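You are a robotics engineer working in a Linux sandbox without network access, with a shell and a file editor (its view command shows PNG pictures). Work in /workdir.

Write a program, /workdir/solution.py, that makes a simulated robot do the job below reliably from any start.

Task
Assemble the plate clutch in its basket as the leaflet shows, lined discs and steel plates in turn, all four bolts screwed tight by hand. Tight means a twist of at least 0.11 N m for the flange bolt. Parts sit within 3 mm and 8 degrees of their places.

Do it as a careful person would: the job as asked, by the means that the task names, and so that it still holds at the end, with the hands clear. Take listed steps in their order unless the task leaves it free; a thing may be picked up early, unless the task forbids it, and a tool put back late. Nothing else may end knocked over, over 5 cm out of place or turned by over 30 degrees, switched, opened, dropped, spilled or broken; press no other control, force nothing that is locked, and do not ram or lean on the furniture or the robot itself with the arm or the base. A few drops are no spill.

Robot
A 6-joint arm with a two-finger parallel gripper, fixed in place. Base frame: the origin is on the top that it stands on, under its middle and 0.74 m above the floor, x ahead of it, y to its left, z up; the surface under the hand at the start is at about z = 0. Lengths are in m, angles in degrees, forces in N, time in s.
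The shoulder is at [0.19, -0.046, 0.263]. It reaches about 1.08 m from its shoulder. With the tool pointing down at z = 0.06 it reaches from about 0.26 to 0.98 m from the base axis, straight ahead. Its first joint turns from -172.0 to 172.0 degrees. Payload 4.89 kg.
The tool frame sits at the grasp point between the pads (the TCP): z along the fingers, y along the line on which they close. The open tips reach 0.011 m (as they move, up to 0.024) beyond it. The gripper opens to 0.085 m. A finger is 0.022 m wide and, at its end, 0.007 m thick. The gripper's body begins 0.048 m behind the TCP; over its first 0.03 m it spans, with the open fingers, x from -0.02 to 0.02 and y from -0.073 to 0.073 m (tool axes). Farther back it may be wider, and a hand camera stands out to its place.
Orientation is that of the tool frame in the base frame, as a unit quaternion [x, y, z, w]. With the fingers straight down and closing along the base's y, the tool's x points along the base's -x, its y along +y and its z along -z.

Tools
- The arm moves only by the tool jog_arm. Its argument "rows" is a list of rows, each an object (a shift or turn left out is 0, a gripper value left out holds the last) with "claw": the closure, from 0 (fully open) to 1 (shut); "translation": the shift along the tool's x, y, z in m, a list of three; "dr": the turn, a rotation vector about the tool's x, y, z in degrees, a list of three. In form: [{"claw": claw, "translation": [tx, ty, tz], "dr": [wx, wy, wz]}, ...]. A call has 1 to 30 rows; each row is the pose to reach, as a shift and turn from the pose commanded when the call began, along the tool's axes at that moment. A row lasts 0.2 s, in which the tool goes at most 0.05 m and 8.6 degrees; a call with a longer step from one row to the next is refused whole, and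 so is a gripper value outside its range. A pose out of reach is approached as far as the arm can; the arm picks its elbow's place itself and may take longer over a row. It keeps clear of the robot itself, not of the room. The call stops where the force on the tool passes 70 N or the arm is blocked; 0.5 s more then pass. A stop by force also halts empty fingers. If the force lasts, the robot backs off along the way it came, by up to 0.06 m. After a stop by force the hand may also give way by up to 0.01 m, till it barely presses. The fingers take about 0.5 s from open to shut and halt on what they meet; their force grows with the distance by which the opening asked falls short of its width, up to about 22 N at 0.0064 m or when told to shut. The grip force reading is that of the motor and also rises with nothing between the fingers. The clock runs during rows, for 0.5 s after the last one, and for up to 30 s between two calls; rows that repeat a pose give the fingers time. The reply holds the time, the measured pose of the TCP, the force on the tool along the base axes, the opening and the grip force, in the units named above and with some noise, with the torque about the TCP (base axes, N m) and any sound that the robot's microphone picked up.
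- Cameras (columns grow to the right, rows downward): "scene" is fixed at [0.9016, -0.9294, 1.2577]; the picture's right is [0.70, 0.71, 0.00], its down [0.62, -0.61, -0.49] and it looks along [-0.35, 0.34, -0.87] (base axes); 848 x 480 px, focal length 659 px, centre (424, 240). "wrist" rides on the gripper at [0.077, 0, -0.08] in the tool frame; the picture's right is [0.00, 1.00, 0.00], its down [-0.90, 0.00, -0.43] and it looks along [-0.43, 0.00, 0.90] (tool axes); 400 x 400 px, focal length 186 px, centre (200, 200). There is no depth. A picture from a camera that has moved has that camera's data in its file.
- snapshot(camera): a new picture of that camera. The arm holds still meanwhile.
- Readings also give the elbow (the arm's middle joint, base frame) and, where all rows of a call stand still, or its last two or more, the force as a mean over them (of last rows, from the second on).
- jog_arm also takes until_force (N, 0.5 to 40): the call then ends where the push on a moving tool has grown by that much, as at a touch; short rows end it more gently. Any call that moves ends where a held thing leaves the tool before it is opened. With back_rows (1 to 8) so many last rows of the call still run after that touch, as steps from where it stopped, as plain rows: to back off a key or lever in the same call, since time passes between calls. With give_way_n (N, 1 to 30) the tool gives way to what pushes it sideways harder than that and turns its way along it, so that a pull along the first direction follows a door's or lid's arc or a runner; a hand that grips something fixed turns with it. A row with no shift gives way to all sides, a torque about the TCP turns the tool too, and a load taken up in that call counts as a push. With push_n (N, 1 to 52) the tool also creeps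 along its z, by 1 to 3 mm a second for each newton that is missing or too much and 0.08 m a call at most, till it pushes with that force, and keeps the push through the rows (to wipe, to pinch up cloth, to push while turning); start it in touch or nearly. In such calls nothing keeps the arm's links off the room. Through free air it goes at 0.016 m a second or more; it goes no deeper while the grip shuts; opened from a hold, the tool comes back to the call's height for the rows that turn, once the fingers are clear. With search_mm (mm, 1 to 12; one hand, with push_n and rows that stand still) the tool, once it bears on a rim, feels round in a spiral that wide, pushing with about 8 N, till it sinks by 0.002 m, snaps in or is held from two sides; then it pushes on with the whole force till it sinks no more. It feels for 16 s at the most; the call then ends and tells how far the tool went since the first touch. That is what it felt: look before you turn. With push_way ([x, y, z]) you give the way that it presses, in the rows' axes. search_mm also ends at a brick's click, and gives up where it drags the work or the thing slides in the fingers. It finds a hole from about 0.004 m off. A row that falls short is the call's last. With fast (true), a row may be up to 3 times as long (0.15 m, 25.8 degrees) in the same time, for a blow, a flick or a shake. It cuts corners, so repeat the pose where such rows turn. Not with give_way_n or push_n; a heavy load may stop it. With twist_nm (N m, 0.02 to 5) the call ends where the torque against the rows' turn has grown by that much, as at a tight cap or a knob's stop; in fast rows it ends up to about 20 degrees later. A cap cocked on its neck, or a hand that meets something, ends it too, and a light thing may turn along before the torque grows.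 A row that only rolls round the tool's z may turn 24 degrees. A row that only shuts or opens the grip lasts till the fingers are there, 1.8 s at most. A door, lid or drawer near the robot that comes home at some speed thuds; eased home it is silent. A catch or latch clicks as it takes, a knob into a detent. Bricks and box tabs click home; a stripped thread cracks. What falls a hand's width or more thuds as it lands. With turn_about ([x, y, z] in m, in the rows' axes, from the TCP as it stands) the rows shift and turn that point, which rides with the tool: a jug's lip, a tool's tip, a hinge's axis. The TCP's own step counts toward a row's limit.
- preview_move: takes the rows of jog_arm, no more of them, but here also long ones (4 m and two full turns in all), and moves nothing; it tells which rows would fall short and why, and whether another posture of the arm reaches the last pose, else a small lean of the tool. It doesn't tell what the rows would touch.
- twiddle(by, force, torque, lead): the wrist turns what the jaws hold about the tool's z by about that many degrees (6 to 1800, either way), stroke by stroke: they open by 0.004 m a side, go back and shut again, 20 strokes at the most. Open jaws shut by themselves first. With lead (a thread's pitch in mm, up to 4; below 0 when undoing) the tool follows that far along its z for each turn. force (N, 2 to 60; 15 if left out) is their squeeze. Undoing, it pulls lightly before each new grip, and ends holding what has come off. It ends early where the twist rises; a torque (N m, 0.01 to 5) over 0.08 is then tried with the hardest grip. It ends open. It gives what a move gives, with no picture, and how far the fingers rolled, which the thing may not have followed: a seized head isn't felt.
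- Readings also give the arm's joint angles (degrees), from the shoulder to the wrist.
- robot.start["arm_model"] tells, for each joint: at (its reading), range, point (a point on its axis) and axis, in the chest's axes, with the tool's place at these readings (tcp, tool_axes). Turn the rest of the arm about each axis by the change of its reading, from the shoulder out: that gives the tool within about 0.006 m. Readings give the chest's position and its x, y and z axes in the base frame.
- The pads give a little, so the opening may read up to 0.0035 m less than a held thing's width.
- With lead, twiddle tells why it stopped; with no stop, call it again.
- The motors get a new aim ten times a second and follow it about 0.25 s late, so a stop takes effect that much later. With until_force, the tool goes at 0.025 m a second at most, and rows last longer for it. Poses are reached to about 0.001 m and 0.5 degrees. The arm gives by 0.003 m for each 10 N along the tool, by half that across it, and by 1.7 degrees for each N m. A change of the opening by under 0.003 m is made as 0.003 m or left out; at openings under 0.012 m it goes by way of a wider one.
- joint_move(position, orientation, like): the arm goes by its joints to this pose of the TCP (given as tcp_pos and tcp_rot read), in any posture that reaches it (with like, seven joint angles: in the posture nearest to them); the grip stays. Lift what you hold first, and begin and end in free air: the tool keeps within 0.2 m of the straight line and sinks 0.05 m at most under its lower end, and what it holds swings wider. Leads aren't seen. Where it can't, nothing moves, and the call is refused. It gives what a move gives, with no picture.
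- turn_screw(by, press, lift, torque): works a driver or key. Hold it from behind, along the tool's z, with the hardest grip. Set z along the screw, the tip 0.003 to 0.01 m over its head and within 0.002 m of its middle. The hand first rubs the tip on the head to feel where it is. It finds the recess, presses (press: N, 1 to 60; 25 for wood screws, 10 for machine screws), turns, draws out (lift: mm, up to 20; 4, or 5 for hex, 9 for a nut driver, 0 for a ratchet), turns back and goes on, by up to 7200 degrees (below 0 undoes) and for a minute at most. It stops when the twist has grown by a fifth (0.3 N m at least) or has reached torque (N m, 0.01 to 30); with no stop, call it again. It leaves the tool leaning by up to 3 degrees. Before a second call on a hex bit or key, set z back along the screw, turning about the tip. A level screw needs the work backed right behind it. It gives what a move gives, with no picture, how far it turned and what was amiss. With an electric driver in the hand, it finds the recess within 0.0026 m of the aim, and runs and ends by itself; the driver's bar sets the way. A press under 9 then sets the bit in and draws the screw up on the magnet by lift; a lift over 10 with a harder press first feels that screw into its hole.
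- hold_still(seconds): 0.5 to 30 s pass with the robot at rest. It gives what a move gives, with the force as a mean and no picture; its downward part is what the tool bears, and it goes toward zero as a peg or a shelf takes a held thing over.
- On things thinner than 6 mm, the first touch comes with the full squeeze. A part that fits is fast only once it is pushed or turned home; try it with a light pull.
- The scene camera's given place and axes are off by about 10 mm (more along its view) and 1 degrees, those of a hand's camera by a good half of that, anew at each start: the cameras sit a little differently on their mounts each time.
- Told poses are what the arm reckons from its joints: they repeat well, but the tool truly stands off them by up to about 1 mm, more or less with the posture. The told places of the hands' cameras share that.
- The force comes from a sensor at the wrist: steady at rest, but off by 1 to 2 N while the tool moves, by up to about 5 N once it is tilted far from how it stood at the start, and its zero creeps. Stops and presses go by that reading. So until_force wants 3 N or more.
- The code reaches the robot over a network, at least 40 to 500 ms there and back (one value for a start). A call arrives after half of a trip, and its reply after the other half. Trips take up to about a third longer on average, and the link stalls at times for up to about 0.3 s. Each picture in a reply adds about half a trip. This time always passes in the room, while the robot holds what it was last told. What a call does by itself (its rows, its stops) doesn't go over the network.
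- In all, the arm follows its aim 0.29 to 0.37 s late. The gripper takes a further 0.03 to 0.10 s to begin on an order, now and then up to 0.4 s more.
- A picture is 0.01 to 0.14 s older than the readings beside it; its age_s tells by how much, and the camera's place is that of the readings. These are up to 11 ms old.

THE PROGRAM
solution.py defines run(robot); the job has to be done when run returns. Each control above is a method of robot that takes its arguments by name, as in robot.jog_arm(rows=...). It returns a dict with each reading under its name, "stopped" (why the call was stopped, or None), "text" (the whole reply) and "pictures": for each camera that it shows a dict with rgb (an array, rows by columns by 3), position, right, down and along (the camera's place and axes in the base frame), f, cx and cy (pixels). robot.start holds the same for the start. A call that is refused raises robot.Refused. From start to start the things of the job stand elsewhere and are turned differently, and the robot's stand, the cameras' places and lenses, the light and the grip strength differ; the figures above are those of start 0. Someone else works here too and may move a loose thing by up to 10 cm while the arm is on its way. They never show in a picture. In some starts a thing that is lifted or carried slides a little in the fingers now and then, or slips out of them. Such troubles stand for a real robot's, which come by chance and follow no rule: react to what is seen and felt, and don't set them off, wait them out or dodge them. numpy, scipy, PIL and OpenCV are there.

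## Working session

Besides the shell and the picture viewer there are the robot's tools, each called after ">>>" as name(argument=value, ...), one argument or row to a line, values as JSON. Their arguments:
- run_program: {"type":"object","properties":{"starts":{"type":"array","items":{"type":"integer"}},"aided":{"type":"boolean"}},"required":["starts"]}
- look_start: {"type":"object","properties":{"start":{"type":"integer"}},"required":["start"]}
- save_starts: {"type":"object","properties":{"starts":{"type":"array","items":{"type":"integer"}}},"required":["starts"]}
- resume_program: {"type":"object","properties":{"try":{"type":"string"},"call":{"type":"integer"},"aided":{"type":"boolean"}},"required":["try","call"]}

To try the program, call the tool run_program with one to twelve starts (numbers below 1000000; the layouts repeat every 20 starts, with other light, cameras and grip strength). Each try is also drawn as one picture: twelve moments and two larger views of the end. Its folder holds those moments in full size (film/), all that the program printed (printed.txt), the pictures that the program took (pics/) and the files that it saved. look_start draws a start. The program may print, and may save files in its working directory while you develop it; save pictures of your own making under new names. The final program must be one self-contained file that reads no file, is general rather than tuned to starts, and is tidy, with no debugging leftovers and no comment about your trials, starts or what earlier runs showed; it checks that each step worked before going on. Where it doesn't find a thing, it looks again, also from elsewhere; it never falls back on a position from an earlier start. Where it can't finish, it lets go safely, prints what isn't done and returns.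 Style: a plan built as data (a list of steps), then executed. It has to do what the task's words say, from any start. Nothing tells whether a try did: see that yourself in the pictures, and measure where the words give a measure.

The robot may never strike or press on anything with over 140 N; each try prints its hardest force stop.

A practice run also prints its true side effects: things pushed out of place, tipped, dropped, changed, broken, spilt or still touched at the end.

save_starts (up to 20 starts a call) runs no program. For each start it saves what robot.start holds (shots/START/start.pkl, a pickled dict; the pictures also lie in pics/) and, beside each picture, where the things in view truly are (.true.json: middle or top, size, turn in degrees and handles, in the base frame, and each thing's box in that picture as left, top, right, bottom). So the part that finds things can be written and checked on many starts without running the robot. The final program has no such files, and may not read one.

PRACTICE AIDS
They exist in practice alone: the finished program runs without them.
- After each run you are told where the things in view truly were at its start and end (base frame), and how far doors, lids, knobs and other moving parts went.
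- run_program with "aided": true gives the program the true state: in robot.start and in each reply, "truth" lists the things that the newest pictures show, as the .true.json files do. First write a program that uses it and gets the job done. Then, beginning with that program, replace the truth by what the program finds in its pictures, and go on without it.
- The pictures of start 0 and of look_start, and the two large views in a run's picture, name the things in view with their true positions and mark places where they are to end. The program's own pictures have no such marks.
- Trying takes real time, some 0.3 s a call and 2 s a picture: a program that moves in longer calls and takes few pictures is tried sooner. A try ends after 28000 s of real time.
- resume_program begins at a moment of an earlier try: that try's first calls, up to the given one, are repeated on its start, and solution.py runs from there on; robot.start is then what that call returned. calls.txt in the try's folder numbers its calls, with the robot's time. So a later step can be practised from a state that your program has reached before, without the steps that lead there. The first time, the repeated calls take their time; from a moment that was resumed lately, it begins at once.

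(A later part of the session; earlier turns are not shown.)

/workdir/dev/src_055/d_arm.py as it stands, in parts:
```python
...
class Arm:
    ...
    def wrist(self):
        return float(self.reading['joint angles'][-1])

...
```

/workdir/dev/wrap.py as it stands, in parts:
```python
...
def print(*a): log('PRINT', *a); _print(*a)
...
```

```bash
cd /workdir && cat src/g_job.py
```

```text
# ---------------------------------------------------------------- handling

@dataclass(frozen=True)
class Seat:
    """The heights of a part's middle on the way into its place, and how it is pushed in."""
    meets: float            # where it can first run into something
    caught: float           # from where on it falls home by itself
    let_go: float
    push: float = 0.0       # N, with which to feel for the way in


SEATS = {WASHER: Seat(0.069, 0.06, 0.055, 3.0), CENTRE: Seat(0.089, 0.085, 0.068, 12.0),
         DISC: Seat(0.0835, 0.0818, 0.079), PLATE: Seat(0.083, 0.081, 0.078), COVER: Seat(0.103, 0.09, 0.072, 8.0),
         PUSH_PIECE: Seat(0.085, 0.081, 0.072, 6.0), SPRING: Seat(0.1035, 0.099, 0.085, 4.0),
         BOLT: Seat(0.1015, 0.0985, 0.094, 6.0)}
PUSH_PIECE_ON_POST = Seat(0.106, 0.1025, 0.096, 6.0)
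HOVER = 0.035               # how far over a grasp the last look is taken
PROBES = [radius * heading(angle) for radius, count in ((0.0, 1), (0.001, 6), (0.002, 10))
          for angle in np.arange(0, 360, 360 / count)]     # where a hand whose hold is slight tries for a hole
OVER_BASKET = 0.122         # the height at which a part waits over its place
SURVEY = ((0.03, 0.2), (-0.3, -0.1, 0.1, 0.3))      # where the camera looks down from, in the board's axes
WIDE_SURVEY = ((0.02, 0.13, 0.24), (-0.4, -0.2, 0.0, 0.2, 0.4))


@dataclass(eq=False)
class Held:
    """The part in the fingers."""
    part: object
    frame: Frame            # in the tool's frame
    hold: Hold
    taken: Frame            # where the tool stood in taking it
    failures: int = 0


class Hand:
    """Finds parts, takes them and lowers them into place."""

    def __init__(self, robot):
        self.arm = Arm(robot)
        self.eyes = Eyes(self.arm)
        self.bench, self.held = None, None
        self.stale = True           # whether the bench may have changed since it was surveyed
        self.shunned = []           # the frames of grasps that came to nothing
        self.misses = 0             # how many of them in a row

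    def survey(self, xs, ys):
        basket = self.bench.basket
        views = [self.eyes.look_down(placed([x, y * (-1) ** k, 0], basket), 0.19, basket[YAW], OPEN)
                 for k, x in enumerate(xs) for y in ys]
        if self.bench.top is None:
            self.bench.map_table(views)
        self.bench.refresh(views)
        self.stale = False

    def look_in(self):
        """A picture straight down into the basket."""
        self.bench.things = [thing for thing in self.bench.things if not self.bench.is_astray(thing)]
        return self.eyes.look_down(self.bench.basket, 0.125, self.bench.basket[YAW], 0.05)

    def search_basket(self, part):
        basket = self.bench.basket
        views = [self.look_in()] + [self.eyes.look_down(placed([0.04, y, 0], basket), 0.14, basket[YAW])
                                    for y in (-0.05, 0.05)]
        self.bench.find_astray(part, views)

    def locate(self, part):
        """Looks for the loose parts of this kind, in more places for as long as one of them is missing."""
        if self.held:
            return
        if self.stale:
            self.survey(*SURVEY)
        if self.bench.missing(part):
            self.search_basket(part)
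        if self.bench.lacks(part):
            self.survey(*WIDE_SURVEY)

    def look_closely(self, point):
        """Measures the parts round this point anew, from straight above and from one side."""
        basket, views = self.bench.basket, []
        aside = heading(basket[YAW] + 90.0)
        for spot in (point[:3] + 0.06 * np.sign((point - basket)[:3] @ aside) * aside, point[:3]):
            frames = [Frame.tool([*spot[:2], height] - CAMERA_OFFSET * heading(side), side)
                      for side in basket[YAW] + SIDES[::3] for height in (0.13, 0.16, 0.19)]
            option = self.choose([Option(frame, (frame.place[Z] - 0.13) / 0.03) for frame in frames], (OPEN,))
            views.append(self.eyes.look(option.frame, OPEN) if option else self.eyes.look_down(spot, 0.19, basket[YAW]))
        self.bench.refresh(views, point, 0.03)

    def choose(self, options, widths=None, floor=0.0, without=None):
        """The least awkward of the options that leaves the hand room and that the arm reaches, or None."""
        def awkward(option):
            frame = option.frame
            misses = sum(apart(frame.place, miss.place) < 0.004 and frame.angle_to(miss) < 12 for miss in self.shunned)
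            turn = abs(wrap(frame.side - self.bench.basket[YAW])) if frame.tilt < 30 else 0.0
            return option.awkward + 2 * misses + turn / 360

        solids, ranked = self.bench.solids(floor, without), []
        for cost, option in sorted(((awkward(option), option) for option in options), key=lambda pair: pair[0]):
            if sum(other <= cost for other, _ in ranked) >= 4:
                break
            if self.arm.may_reach(option.frame):
                room = clearance(option.frame, widths or (option.hold.before, option.hold.width), solids, floor)
                room = min(room, (gaps(forearm_end(option.frame), self.bench.walls) - FOREARM) / 5)
                if room > (option.hold or Hold).room:
                    ranked.append((cost + 4 * max(0.0, 1 - room / 0.0035) ** 2, option))
        ranked.sort(key=lambda pair: pair[0])
        return next((option for _, option in ranked[:8] if self.arm.reaches(option.frame)), None)

    def astray(self, part):
        return [thing for thing in self.bench.things if thing.part is part and self.bench.is_astray(thing)]

    def candidates(self, part):
        """What to take next: one that is astray, or else the surest of its kind, those that lie and near ones first."""
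        def doubt(thing):
            return 0.04 * sum(apart(thing.pose, frame.place) < 0.03 for frame in self.shunned) - thing.sureness

        things = sorted((thing for thing in self.bench.things if thing.part is part), key=doubt)
        return self.astray(part) or sorted(things[:self.bench.loose[part]],
                                           key=lambda thing: (thing.upright, apart(thing.pose, self.bench.basket)))

    def fetch(self, part):
        """Takes a loose part of this kind so that it can go straight to its place, shifting it first if need be.
        After two misses the other of these ways is preferred."""
        bench = self.bench
        if self.held and self.held.failures > 1:
            self.lay_down()
        for _ in range(4):
            if self.held:
                return
            for thing in self.candidates(part)[:1]:
                missed = any(apart(thing.pose, frame.place) < 0.06 for frame in self.shunned)
                if not bench.is_astray(thing) and (missed or bench.has_fallen(thing)):
                    self.look_closely(thing.pose)
                if not self.candidates(part):
                    bench.things.append(thing)
            things, ways = self.candidates(part), [fitting_grasps, shifting_grasps]
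            if self.misses // 2 % 2 != any(part in RINGS or not thing.upright for thing in self.astray(part)):
                ways.reverse()
            for grasps, thing in product(ways, things):
                option = self.choose(grasps(thing, bench.under(thing)), floor=bench.under(thing), without=thing)
                if option:
                    self.take(thing, option)
                    if grasps is shifting_grasps:
                        self.lay_down()
                    break
            else:
                self.stale = True
                if things and part is WASHER:
                    self.slide(things[0])
                raise Trouble(f'no {part.name} is within reach' if things else f'no {part.name} is to be seen')
        if not self.held:
            raise Trouble(f'the {part.name} cannot be laid where it is easy to take')

    def way_out(self, washer, floor):
        """A path round the basket's axis to a spot where the washer can be taken, or None. Fallen parts may yield."""
        bench, shares = self.bench, np.linspace(0, 1, 25)
        radius, angle = apart(washer.pose, bench.basket), bearing(washer.pose - bench.basket)
        outs = [0.033 - radius] if bench.in_basket(washer.pose) else np.arange(-0.06, 0.061, 0.015)
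        paths = [bench.basket[:3] + [(radius + share * out) * heading(angle + share * turn) for share in shares]
                 for out, turn in product(outs, np.degrees(np.arange(-0.105, 0.106, 0.015) / radius))]
        firm = bench.solids(floor + 0.001, washer, *filter(bench.has_fallen, bench.things))
        for path in sorted(paths, key=lambda path: apart(path[0], path[-1])):
            there = Thing(WASHER, np.array([*path[-1, :2], floor + WASHER.height / 2, 0, 0, 0]))
            rooms = beside(path, firm).min(axis=1)
            if (apart(path[0], path[-1]) > 0.005 and rooms.min() > min(rooms[0], WASHER.radius) - 0.003
                    and beside(path[-1], bench.solids(floor + 0.001, washer)).min() > WASHER.radius + 0.002
                    and self.choose(washer_grasps(there, floor), (0.052, 0.038), floor, washer)):
                return path
        return None

    def slide(self, washer):
        """Slides a washer that leaves the fingers no room to a freer spot, with their shut tips pressed on it."""
        arm, floor = self.arm, self.bench.under(washer)
        path = self.way_out(washer, floor)
        option = self.choose([Option(tips_at(washer.pose[:3] + 0.001 * UP, side, 0.0, 0.0), 0.0) for side in SIDES],
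                             (0.0,), floor, washer)
        if option and path is not None:
            arm.travel(option.frame.shifted(HOVER * UP), 0.0)
            arm.lower(option.frame.shifted(-0.003 * UP), 0.002, 3.0)
            arm.jog([arm.row(arm.aim.shifted(shift)) for shift in path - path[0]], push_n=4)

    def take(self, thing, option):
        arm, part, hold, pose, frame = self.arm, thing.part, option.hold, thing.pose, option.frame
        way = thing.axis if part in WIDE else UP
        arm.travel(frame.shifted(HOVER * way), hold.before)
        self.shunned.append(frame)
        self.stale, self.misses = True, self.misses + 1
        if not self.bench.is_astray(thing):
            pose = self.bench.confirm(thing, self.eyes.snap())
            if pose is None:
                raise Trouble(f'the {part.name} is not where it was seen')
            frame = Frame.of(pose) * Frame.of(thing.pose).inv() * frame
        self.bench.things.remove(thing)
        if arm.lower(frame, 0.005, 4.0, way) and arm.tool.place[Z] > frame.place[Z] + 0.0012:
            raise Trouble(f'the fingers met something on the way to the {part.name}')
        if hold.brushing:
            arm.lower(frame.shifted(-0.004 * UP), 0.001, 3.0)
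        arm.grip(*hold.stages)
        if hold.spread:
            arm.spread(hold.spread)
        self.held = Held(part, in_hand(part, pose, arm.tool), hold, arm.tool)
        self.check_hold()
        arm.rise()
        self.check_hold()
        self.shunned.pop()
        self.stale, self.misses = False, 0

    def check_hold(self):
        held = self.held
        if not held.hold.held[0] <= self.arm.width <= held.hold.held[1]:
            self.abandon()
            raise Trouble(f'the fingers do not hold the {held.part.name}')

    def abandon(self):
        """Ends a doubtful hold. Unless the fingers are shut on nothing, they let go where they took the part."""
        arm, held = self.arm, self.held
        self.held, self.stale = None, True
        if arm.width > 0.003 and np.linalg.norm(arm.tool.place - held.taken.place) > 0.005:
            arm.travel(held.taken.shifted(HOVER * UP))
            arm.lower(held.taken, 0.005, 3.0)
        arm.let_go(held.hold.after)

    def measure_held(self):
        """Measures how a flat part sits in the fingers, which hide what shows the turn of the centre."""
        held, tool, view = self.held, self.arm.tool, self.eyes.snap()
        part, turning = held.part, () if held.part is CENTRE else held.part.turning
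        guesses = [tool * Frame(held.frame.place, Rot.from_euler('y', swing, degrees=True) * held.frame.axes)
                   for swing in ((0, 12, -12, 24, -24, 36, -36) if part is WASHER else (0, 3.5, -3.5))]
        pose = max((scan(part, guess.pose, [view], 0.003, 0.001, part.turns(4.5 * len(turning), 1.5),
                         np.arange(-0.004, 0.0091, 0.001)) for guess in guesses), key=lambda found: found[1])[0]
        tilted = fit(part, pose, [view], (X, Y, Z, PITCH, ROLL) + turning)
        if part is WASHER:      # so small that one view tells its height and slant less well than the grasp does
            kept = fit(part, scan(part, guesses[0].pose, [view], 0.002, 0.001)[0], [view], (X, Y))
            pose = plainer(part, kept, tilted, [view], 0.1)
        else:
            pose = plainer(part, fit(part, pose * [1, 1, 1, 1, 0, 0], [view], (X, Y, Z) + turning), tilted, [view])
        if score(part, pose, [view])[0] > 0.4:
            held.frame = tool.inv() * Frame.of(pose)
        elif part in RINGS:
            self.abandon()
            raise Trouble(f'the {part.name} is not to be seen on the fingers')

    def carrying(self, poses):
        """The options of holding the part at these poses. A level hand comes best from the side away from the arm."""
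        for pose, awkward in poses:
            frame = Frame.of(pose) * self.held.frame.inv()
            wrist = bearing(frame.axes.apply(-UP))
            yield Option(frame, awkward + (frame.tilt > 30) * abs(wrap(wrist - bearing(frame.place - COLUMN))) / 60,
                         self.held.hold, np.array(pose))

    def release(self):
        hold, self.held = self.held.hold, None
        self.arm.let_go(hold.after)
        self.arm.rise(0.145)

    def free_rests(self):
        """Poses for the held ring or washer on blocks that bear nothing."""
        bench, part, lay = self.bench, self.held.part, self.held.taken * self.held.frame
        for spot in placed(RESTS[part], bench.basket) + part.height / 2 * UP:
            bare = all(apart(spot, thing.pose) > part.radius + 0.015 for thing in bench.things)
            if bare and apart(spot, COLUMN) > 0.3:
                for turn, fall in product(SIDES, (0.0, 0.002, 0.004, 0.006)):
                    yield [*spot + fall * UP, lay.pose[YAW] + turn, 0, 0], apart(spot, lay.place) / 0.3 + fall / 0.002

    def free_spots(self):
        """Poses for the held part on the board, as it lay before. One that stood on its head is tipped over."""
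        bench, held, lay = self.bench, self.held, self.held.taken * self.held.frame
        part, flat = held.part, isinstance(held.part, Flat)
        on_head = part in (BOLT, PUSH_PIECE) and lay.axes.apply(UP)[Z] < -0.9
        spots = placed(box(np.arange(0.02, 0.2, 0.02), np.arange(-0.36, 0.37, 0.02), (BOARD_TOP,)), bench.basket)
        rooms = beside(spots, bench.solids(BOARD_TOP)).min(axis=1) - (part.radius if flat else 0.0)
< truncated 57 characters >(45, 0.009)) if on_head else ((0, 0.0005), (0, 0.004))):
            axes = Rot.from_rotvec(tip * heading(held.taken.side - 90.0), degrees=True) * lay.axes
            axis = axes.apply(UP)
            rest = part.height / 2 if flat else part.drop(np.degrees(np.arccos(np.clip(axis[Z], -1, 1))))
            facing = bearing(axis) if abs(axis[Z]) < 0.9 else held.taken.side
            for (spot, room), turn in product(zip(spots, rooms), (0, 45, -45, 90, -90)):
                if room > 0.005 and apart(spot, COLUMN) > 0.33:
                    yield (Frame(spot + (rest + fall) * UP, axes).turned(bench.basket[YAW] + turn - facing).pose,
                           max(0.0, 0.04 - room) / 0.005 + apart(spot, lay.place) / 0.3 + abs(turn) / 90 + 3 * rank)

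    def lay_down(self):
        """Lays the held part where there is room all round it, and looks how it came to rest."""
        arm, bench, part, hold = self.arm, self.bench, self.held.part, self.held.hold
        poses = self.free_rests() if part in RESTS else self.free_spots()
        option = self.choose(self.carrying(poses), (hold.width, hold.after), BOARD_TOP)
        if option is None:
            self.abandon()
            raise Trouble(f'there is no room to lay the {part.name} down')
        arm.travel(option.frame.shifted(0.02 * UP))
        self.check_hold()
        arm.lower(option.frame.shifted(-0.001 * UP), 0.002, 3.0)
        self.release()
        if isinstance(part, Turned):
            self.look_closely(option.pose)
        else:
            view = self.eyes.look_down(option.pose, 0.15, bench.basket[YAW], OPEN)
            bench.refresh([view], option.pose, 0.03)

    def insert(self, spots, yaws, seat):
        """Lowers the held part into the best of these spots and lets go."""
        arm, held = self.arm, self.held
        part, wide = held.part, held.part in WIDE
        heights = (OVER_BASKET,) if wide else np.linspace(seat.let_go, seat.caught - 0.0015, 4)
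        leans = (0, -4, -8) if held.frame.tilt > 45 else (0,)       # a level hand may need its wrist a little higher
        from_foot = Frame(part.height / 2 * UP, Rot.identity())
        poses = (((Frame.of([*spot[:2], z - part.height / 2, yaw, lean, 0]) * from_foot).pose,
                  (z - heights[0]) / 0.006 + 0.1 * rank - lean / 4)
                 for (rank, spot), z, yaw, lean in product(enumerate(spots), heights, yaws, leans))
        option = self.choose(self.carrying(poses), (held.hold.width, held.hold.after), 0.082 if wide else 0.0)
        held.failures += 1 if option else 2
        if option is None:
            raise Trouble(f'the hand has no room to put the {part.name} in')

        def tool_at(z):
            return Frame.of([*option.pose[:2], z, *option.pose[YAW:]]) * held.frame.inv()

        def height():
            return (arm.tool * held.frame).place[Z]

        arm.travel(tool_at(OVER_BASKET))
        self.check_hold()
        if isinstance(part, Flat):
            self.measure_held()
        lowest, caught = seat.let_go if wide else option.pose[Z], seat.caught
        if part in RINGS:
            lowest = max(lowest, CENTRE_RIM + 0.002 + fingertip(arm.width) - tool_at(0.0).place[Z])
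            caught = max(caught, lowest + 0.0015)
        stopped = (arm.lower(tool_at(max(seat.meets + 0.003, lowest)), 0.005, 3.0)
                   or arm.lower(tool_at(lowest), 0.0013, 3.5))
        if stopped and (option.frame.tilt > 30 or part is WASHER):
            for offset in PROBES:
                if height() < caught:
                    break
                arm.move(tool_at(seat.meets + 0.0015).shifted(offset))
                arm.lower(tool_at(lowest).shifted(offset), 0.0013, min(seat.push, 5.0))
        elif stopped and seat.push and height() > (lowest + 0.003 if wide else caught):
            arm.press(seat.push, search_mm=3)
        self.check_hold()
        if height() > caught:
            raise Trouble(f'the {part.name} did not go in')
        self.release()

    def recover(self, trouble=None):
        """Gets the hand out into free air after trouble."""
        if isinstance(trouble, Slip):
            self.held, self.stale = None, True
        self.arm.rise()
        if self.held:
            self.check_hold()


# ---------------------------------------------------------------- the clutch

THREAD_PITCH = 0.001
TIGHT = 0.11                # N m
HEAD_HIGH, HEAD_LOW = 0.0995, 0.093     # where the fingertips take a bolt that is just put in, and one that is home


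class Job(Hand):
    """The steps of the plan. Each has an action and a check."""

    def __init__(self, robot):
        super().__init__(robot)
        self.centre = None          # the pose of the splined centre in the basket
        self.sprung, self.filled, self.bolted = set(), set(), set()     # posts, by their bearings

    def post(self, angle, z=0.0):
        """The pose of a part that stands on the axis of this post."""
        return np.array([*placed(POST_CIRCLE * heading(angle), self.centre)[:2], z, 0, 0, 0])

    def posts(self, but):
        return [self.post(angle) for angle in POST_BEARINGS if angle not in but]

    def find_bench(self, step):
        self.bench = Bench(self.eyes.find_basket())

    def bench_is_known(self, step):
        return self.bench is not None

    def turn_of(self, part):
        """The yaw at which a flat part meshes: with the centre's splines and posts, or with the basket's."""
        return (self.centre if part in (PLATE, COVER) else self.bench.basket)[YAW]

    def fit_flat(self, step):
        part = step.part
        self.locate(part)
        if part in RINGS and any(map(self.coax, self.astray(part))):
            return
        self.fetch(part)
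        yaws = SIDES if part is WASHER else self.turn_of(part) + np.arange(0, 360, part.period)
        self.insert([self.centre if part is COVER else self.bench.basket], yaws, SEATS[part])

    def coax(self, ring):
        """Wiggles a ring that hangs on the splines or in the slots, with the fingertips on its face. One that hangs
        askew is also drawn toward its high side, which then slips off the centre's rim. Returns whether it could."""
        arm, basket = self.arm, self.bench.basket
        high = -unit(ring.axis * [1, 1, 0]) * (Frame.of(ring.pose).tilt > 4)
        option = self.choose([Option(tips_at([*basket[:2], 0.1], bearing(high) + turn, 0.0, OPEN), 0.0)
                              for turn in (90, -90)], (OPEN,))
        if option is None or apart(ring.pose, basket) > 0.008:
            return False
        arm.travel(option.frame, OPEN)
        arm.lower(option.frame.at_height(CENTRE_RIM + fingertip(OPEN) - 0.002), 0.0015, 3.0)
        turn = wrap(self.turn_of(ring.part) - ring.pose[YAW], ring.part.period)
        arm.jog([arm.row(arm.aim.turned(share * turn + wiggle).shifted(0.003 * share * high)) for share, wiggle
                 in ((0.3, 0), (0.6, 0), (1, 0), (1, 3), (1, 6), (1, 2), (1, -2), (1, -6), (1, -3), (1, 0))], push_n=3)
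        arm.rise(0.145)
        return True

    def washer_is_home(self, step):
        """It is seen as a true circle round the shaft, down on the basket's floor."""
        view, home = self.look_in(), self.bench.basket + [0, 0, step.height, 0, 0, 0]
        if judged(WASHER, fit(WASHER, home, [view], (X, Y), (2.0, 1.5)), [view]).sureness < 0.58:
            return False
        self.bench.fix(Thing(WASHER, home))
        return True

    def flat_is_home(self, step):
        """It is seen on the basket's axis at its height. A plate's teeth are hidden there."""
        part, view = step.part, self.look_in()
        model = part.outline if part is PLATE else part
        home = np.array([*self.bench.basket[:2], step.height, self.turn_of(part), 0, 0])
        pose = scan(model, home, [view], 0.003, 0.001, model.turns(9, 1.5), (-0.001, 0.0, 0.001))[0]
        pose = fit(model, pose, [view], (X, Y, Z) + model.turning, (2.0, 1.5))
        if judged(model, pose, [view]).sureness < 0.45 or pose[Z] > step.height + 0.003:
            return False
        if part is CENTRE:
            home = self.centre = np.array([*pose[:2], step.height, pose[YAW], 0, 0])
        self.measure_posts(view)
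        self.bench.fix(Thing(part, home))
        return True

    def measure_posts(self, view):
        """Notes which posts no longer show their dark hole in a bright ring, and measures the centre by the others."""
        if self.centre is None:
            return
        ends = {angle: around(1, POST_END, phase=angle) for angle in POST_BEARINGS}
        self.filled = set()
        for angle, edges in ends.items():
            pose = scan(Flat('post', marks=(edges,)), self.centre, [view], 0.0025, 0.0005)[0]
            hole, ring = (view.brightness(arc(radius, 0.02, at=POST_CIRCLE * heading(angle)), pose)
                          for radius in (0.001, 0.0037))
            if np.percentile(hole, 80) > np.percentile(ring, 20) - 0.25:
                self.filled.add(angle)
        if len(self.filled) < 4:
            posts = Flat('posts', marks=tuple(ends[angle] for angle in ends if angle not in self.filled))
            several = len(self.filled) < 3
            pose = scan(posts, self.centre, [view], 0.002, 0.0005, np.arange(-5, 6) if several else (0.0,))[0]
            pose = fit(posts, pose, [view], (X, Y) + several * (YAW,), (1.5, 1.0))
            if score(posts, pose, [view])[0] > 0.5:
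                self.centre = pose
                self.bench.follow(pose)

    def fit_push_piece(self, step):
        """One that is taken lying is only stood in a post, to be taken from above at the next attempt."""
        self.locate(PUSH_PIECE)
        self.fetch(PUSH_PIECE)
        if self.held.frame.tilt > 45:
            self.insert(self.posts(but=()), SIDES, PUSH_PIECE_ON_POST)
        else:
            self.insert([self.bench.basket], SIDES, SEATS[PUSH_PIECE])

    def push_piece_is_home(self, step):
        """Its dark collar hides the shaft's bright end all round, and the centre's boss shows all round the collar."""
        view, basket = self.look_in(), self.bench.basket
        collar, boss = view.brightness(arc(0.0065, 0.0705), basket), view.brightness(arc(0.0122, 0.0655), basket)
        self.measure_posts(view)
        self.bench.things += [Thing(PUSH_PIECE, self.post(angle, 0.0985)) for angle in self.filled]
        if np.percentile(collar, 85) > np.percentile(boss, 25) - 0.1:
            return False
        self.bench.fix(Thing(PUSH_PIECE, basket + [0, 0, step.height, 0, 0, 0]))
        return True

    def fit_spring(self, step):
        self.locate(SPRING)
        self.fetch(SPRING)
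        self.insert(self.posts(but=self.sprung), SIDES, SEATS[SPRING])

    def spring_is_home(self, step):
        """It is seen right down in its pocket, with the end of the post in its middle."""
        view = self.look_in()
        self.measure_posts(view)
        for angle in set(POST_BEARINGS) - self.sprung - self.filled:
            poses = [self.post(angle, step.height + rise) for rise in (0.0, 0.016, 0.027)]
            patch = Patch(view, poses[1], 'blue', 0)
            likes = [likeness(SPRING, pose, [patch], 0.0775) for pose in poses]
            if likes[0] >= max(0.4, *likes):
                self.sprung.add(angle)
                self.bench.fix(Thing(SPRING, poses[0]))
        return len(self.sprung) >= step.count

    def fit_bolt(self, step):
        """A bolt that stands in a post is screwed home. If there is none, one is put in first."""
        def stands(thing):
            return abs(thing.axis[Z]) > 0.9 and any(apart(thing.pose, post) < 0.006 for post in self.posts(but=()))

        self.locate(BOLT)
        if not self.filled - self.bolted or not all(map(stands, self.astray(BOLT))):
            self.fetch(BOLT)
            self.insert(self.posts(but=self.bolted), SIDES, SEATS[BOLT])
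            self.measure_posts(self.look_in())
        for angle in list(self.filled - self.bolted)[:1]:
            self.screw(self.post(angle))
            self.bolted.add(angle)
            self.bench.fix(Thing(BOLT, self.post(angle, step.height)))

    def bolt_is_tight(self, step):
        """It was felt to be tight, and it is seen in its post."""
        self.measure_posts(self.look_in())
        return len(self.bolted & self.filled) >= step.count

    def screw(self, post):
        """Turns the bolt in this post home, stroke by stroke, and tightens it."""
        arm, hold = self.arm, HOLDS[BOLT]

        def rolls(frame, to, step=ROW_ROLL):
            angles = np.linspace(0, to - arm.wrist, 2 + int(abs(to - arm.wrist) / step))[1:]
            return [dict(translation=arm.row(frame)['translation'], dr=[0, 0, float(angle)]) for angle in angles]

        def wind_back(tips, to):
            frame = Frame(np.array([*post[:2], tips + fingertip(hold.width)]), arm.aim.axes)
            rows = rolls(frame, to)
            opening = dict(translation=rows[0]['translation'], claw=claw(hold.after))
            arm.jog([opening] * 2 + rows + [dict(rows[-1], claw=1.0)])
            if not hold.held[0] < arm.width < 0.0195:
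                self.stale = True
                arm.grip(hold.after)
                raise Trouble('the bolt is not in its post')

        tips = HEAD_HIGH
        frame = tips_at([*post[:2], tips], self.bench.basket[YAW], 0.0, hold.width)
        arm.travel(frame.shifted(0.015 * UP), hold.before, 0.145)
        if arm.lower(frame, 0.002, 4.0):
            raise Trouble('the fingers met the head of the bolt')
        for _ in range(12):
            wind_back(tips, -WRIST_LIMIT)
            if arm.jog(rolls(arm.aim, WRIST_LIMIT), push_n=2, twist_nm=0.1):
                wind_back(tips, -100.0)
                twist = self.tighten()
                if twist > TIGHT:
                    print(f'A bolt is tightened with {twist:.2f} N m.')
                    return arm.rise(0.145)
            tips = max(HEAD_LOW, tips - 1.15 * THREAD_PITCH)
        arm.grip(hold.after)
        raise Trouble('the bolt does not get tight')

    def tighten(self):
        """Twists on till the head's corners force the jaws apart. Returns the torque that this took, or else 0."""
        arm = self.arm

        def feel(*rows):
            arm.jog(list(rows))
            return arm.reading['wrist_torque'][Z], arm.width

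        feel(*(dict(dr=[0, 0, 6.0 * k]) for k in range(1, 16)))
        twists, widths = zip(*(feel(dict(dr=[0, 0, 5.0])) for _ in range(12)))
        idle = np.mean([feel(dict(claw=claw(HOLDS[BOLT].after)))[0] for _ in range(3)])
        return np.mean(sorted(twists)[-2:]) - idle if np.ptp(widths) > 0.001 else 0.0

    def stand_clear(self):
        """Puts down whatever is still held, at worst where it was taken, and takes the hand up out of the way."""
        with suppress(Trouble):
            self.recover()
            if self.held:
                self.lay_down()
        if self.held:
            self.abandon()
        self.arm.rise(0.3)
```

```bash
cd /workdir && python - <<'E'
import json,glob
from PIL import Image, ImageDraw
def mont(run,lo,hi,name,n=30,size=260):
    ps=sorted(glob.glob(f'runs/{run}/pics/*wrist.png'),key=lambda p:int(p.split('/')[-1].split('_')[0]))
    print([p.split('/')[-1].split('_')[0] for p in ps])
    sel=[p for p in ps if lo<=int(p.split('/')[-1].split('_')[0])<=hi][:n]
    M=Image.new('RGB',(size*6,size*((len(sel)+5)//6)))
    for i,p in enumerate(sel):
        im=Image.open(p).convert('RGB').resize((size,size))
        ImageDraw.Draw(im).text((4,4),p.split('/')[-1],fill=(255,255,0))
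        M.paste(im,(size*(i%6),size*(i//6)))
    M.save(name)
mont('059_start244',150,330,'dev/m244.png')
mont('059_start255',560,800,'dev/m255.png')
E
```

```text
['000', '005', '008', '010', '013', '015', '018', '020', '023', '025', '028', '030', '033', '035', '039', '048', '057', '062', '071', '080', '085', '093', '101', '106', '116', '124', '128', '136', '145', '149', '158', '165', '169', '178', '185', '190', '203', '207', '215', '223', '227', '235', '242', '245', '247', '249', '252', '254', '256', '258', '260', '263', '277', '281', '287', '293', '296', '298', '300', '309', '311', '313', '315', '323', '325', '327', '329', '336', '339', '341', '343', '350', '352', '355', '357', '365', '367', '369', '372', '379', '381', '383', '385', '393', '395', '397', '399', '407', '409', '411', '413', '420', '422', '425', '427', '435', '437', '439', '441', '450', '452', '454', '456', '464', '466', '468', '470', '477']
['000', '005', '007', '010', '012', '015', '018', '020', '022', '025', '027', '029', '032', '034', '038', '046', '053', '058', '067', '075', '080', '089', '097', '102', '110', '117', '119', '122', '124', '134', '138', '146', '153', '158', '167', '175', '179', '187', '194', '200', '215', '219', '226', '233', '237', '244', '252', '256', '274', '278', '287', '294', '298', '313', '318', '331', '335', '349', '353', '368', '371', '374', '379', '392', '431', '434', '437', '441', '457', '495', '498', '501', '506', '520', '558', '561', '564', '568', '576', '579', '581', '583', '585', '587', '589', '591', '593', '596', '599', '603', '610', '614', '616', '618', '620', '622', '624', '626', '628', '631', '634', '638', '645', '648', '650', '652', '654', '657', '659', '661', '663', '666', '669', '673', '680', '683', '685', '687', '689', '691', '693', '695', '697', '701', '704', '709',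 '715', '718', '720', '722', '724', '726', '728', '730', '732', '735', '738', '743', '747', '750', '752', '754', '756', '758', '760', '762', '764', '767', '770', '775', '781', '784', '786', '788', '790', '792', '794', '796', '798', '801', '804', '808', '813', '816', '818', '820', '822', '824', '826', '828', '830', '834', '837', '842', '851', '854', '856', '858', '860', '862', '864', '866', '868', '871', '874', '879', '886', '889', '891', '893', '895', '897', '899', '901', '903', '906', '909', '913', '918', '921', '923', '925', '927', '929', '931', '934', '936', '939', '942', '946', '953', '956', '958', '960', '962', '964', '966', '968', '970', '973', '976', '980', '989', '992', '994', '996', '998', '1000', '1002', '1004', '1006', '1009', '1012', '1016', '1024', '1027', '1029', '1031', '1033', '1035', '1037', '1039', '1041', '1044', '1047', '1053', '1058']
```

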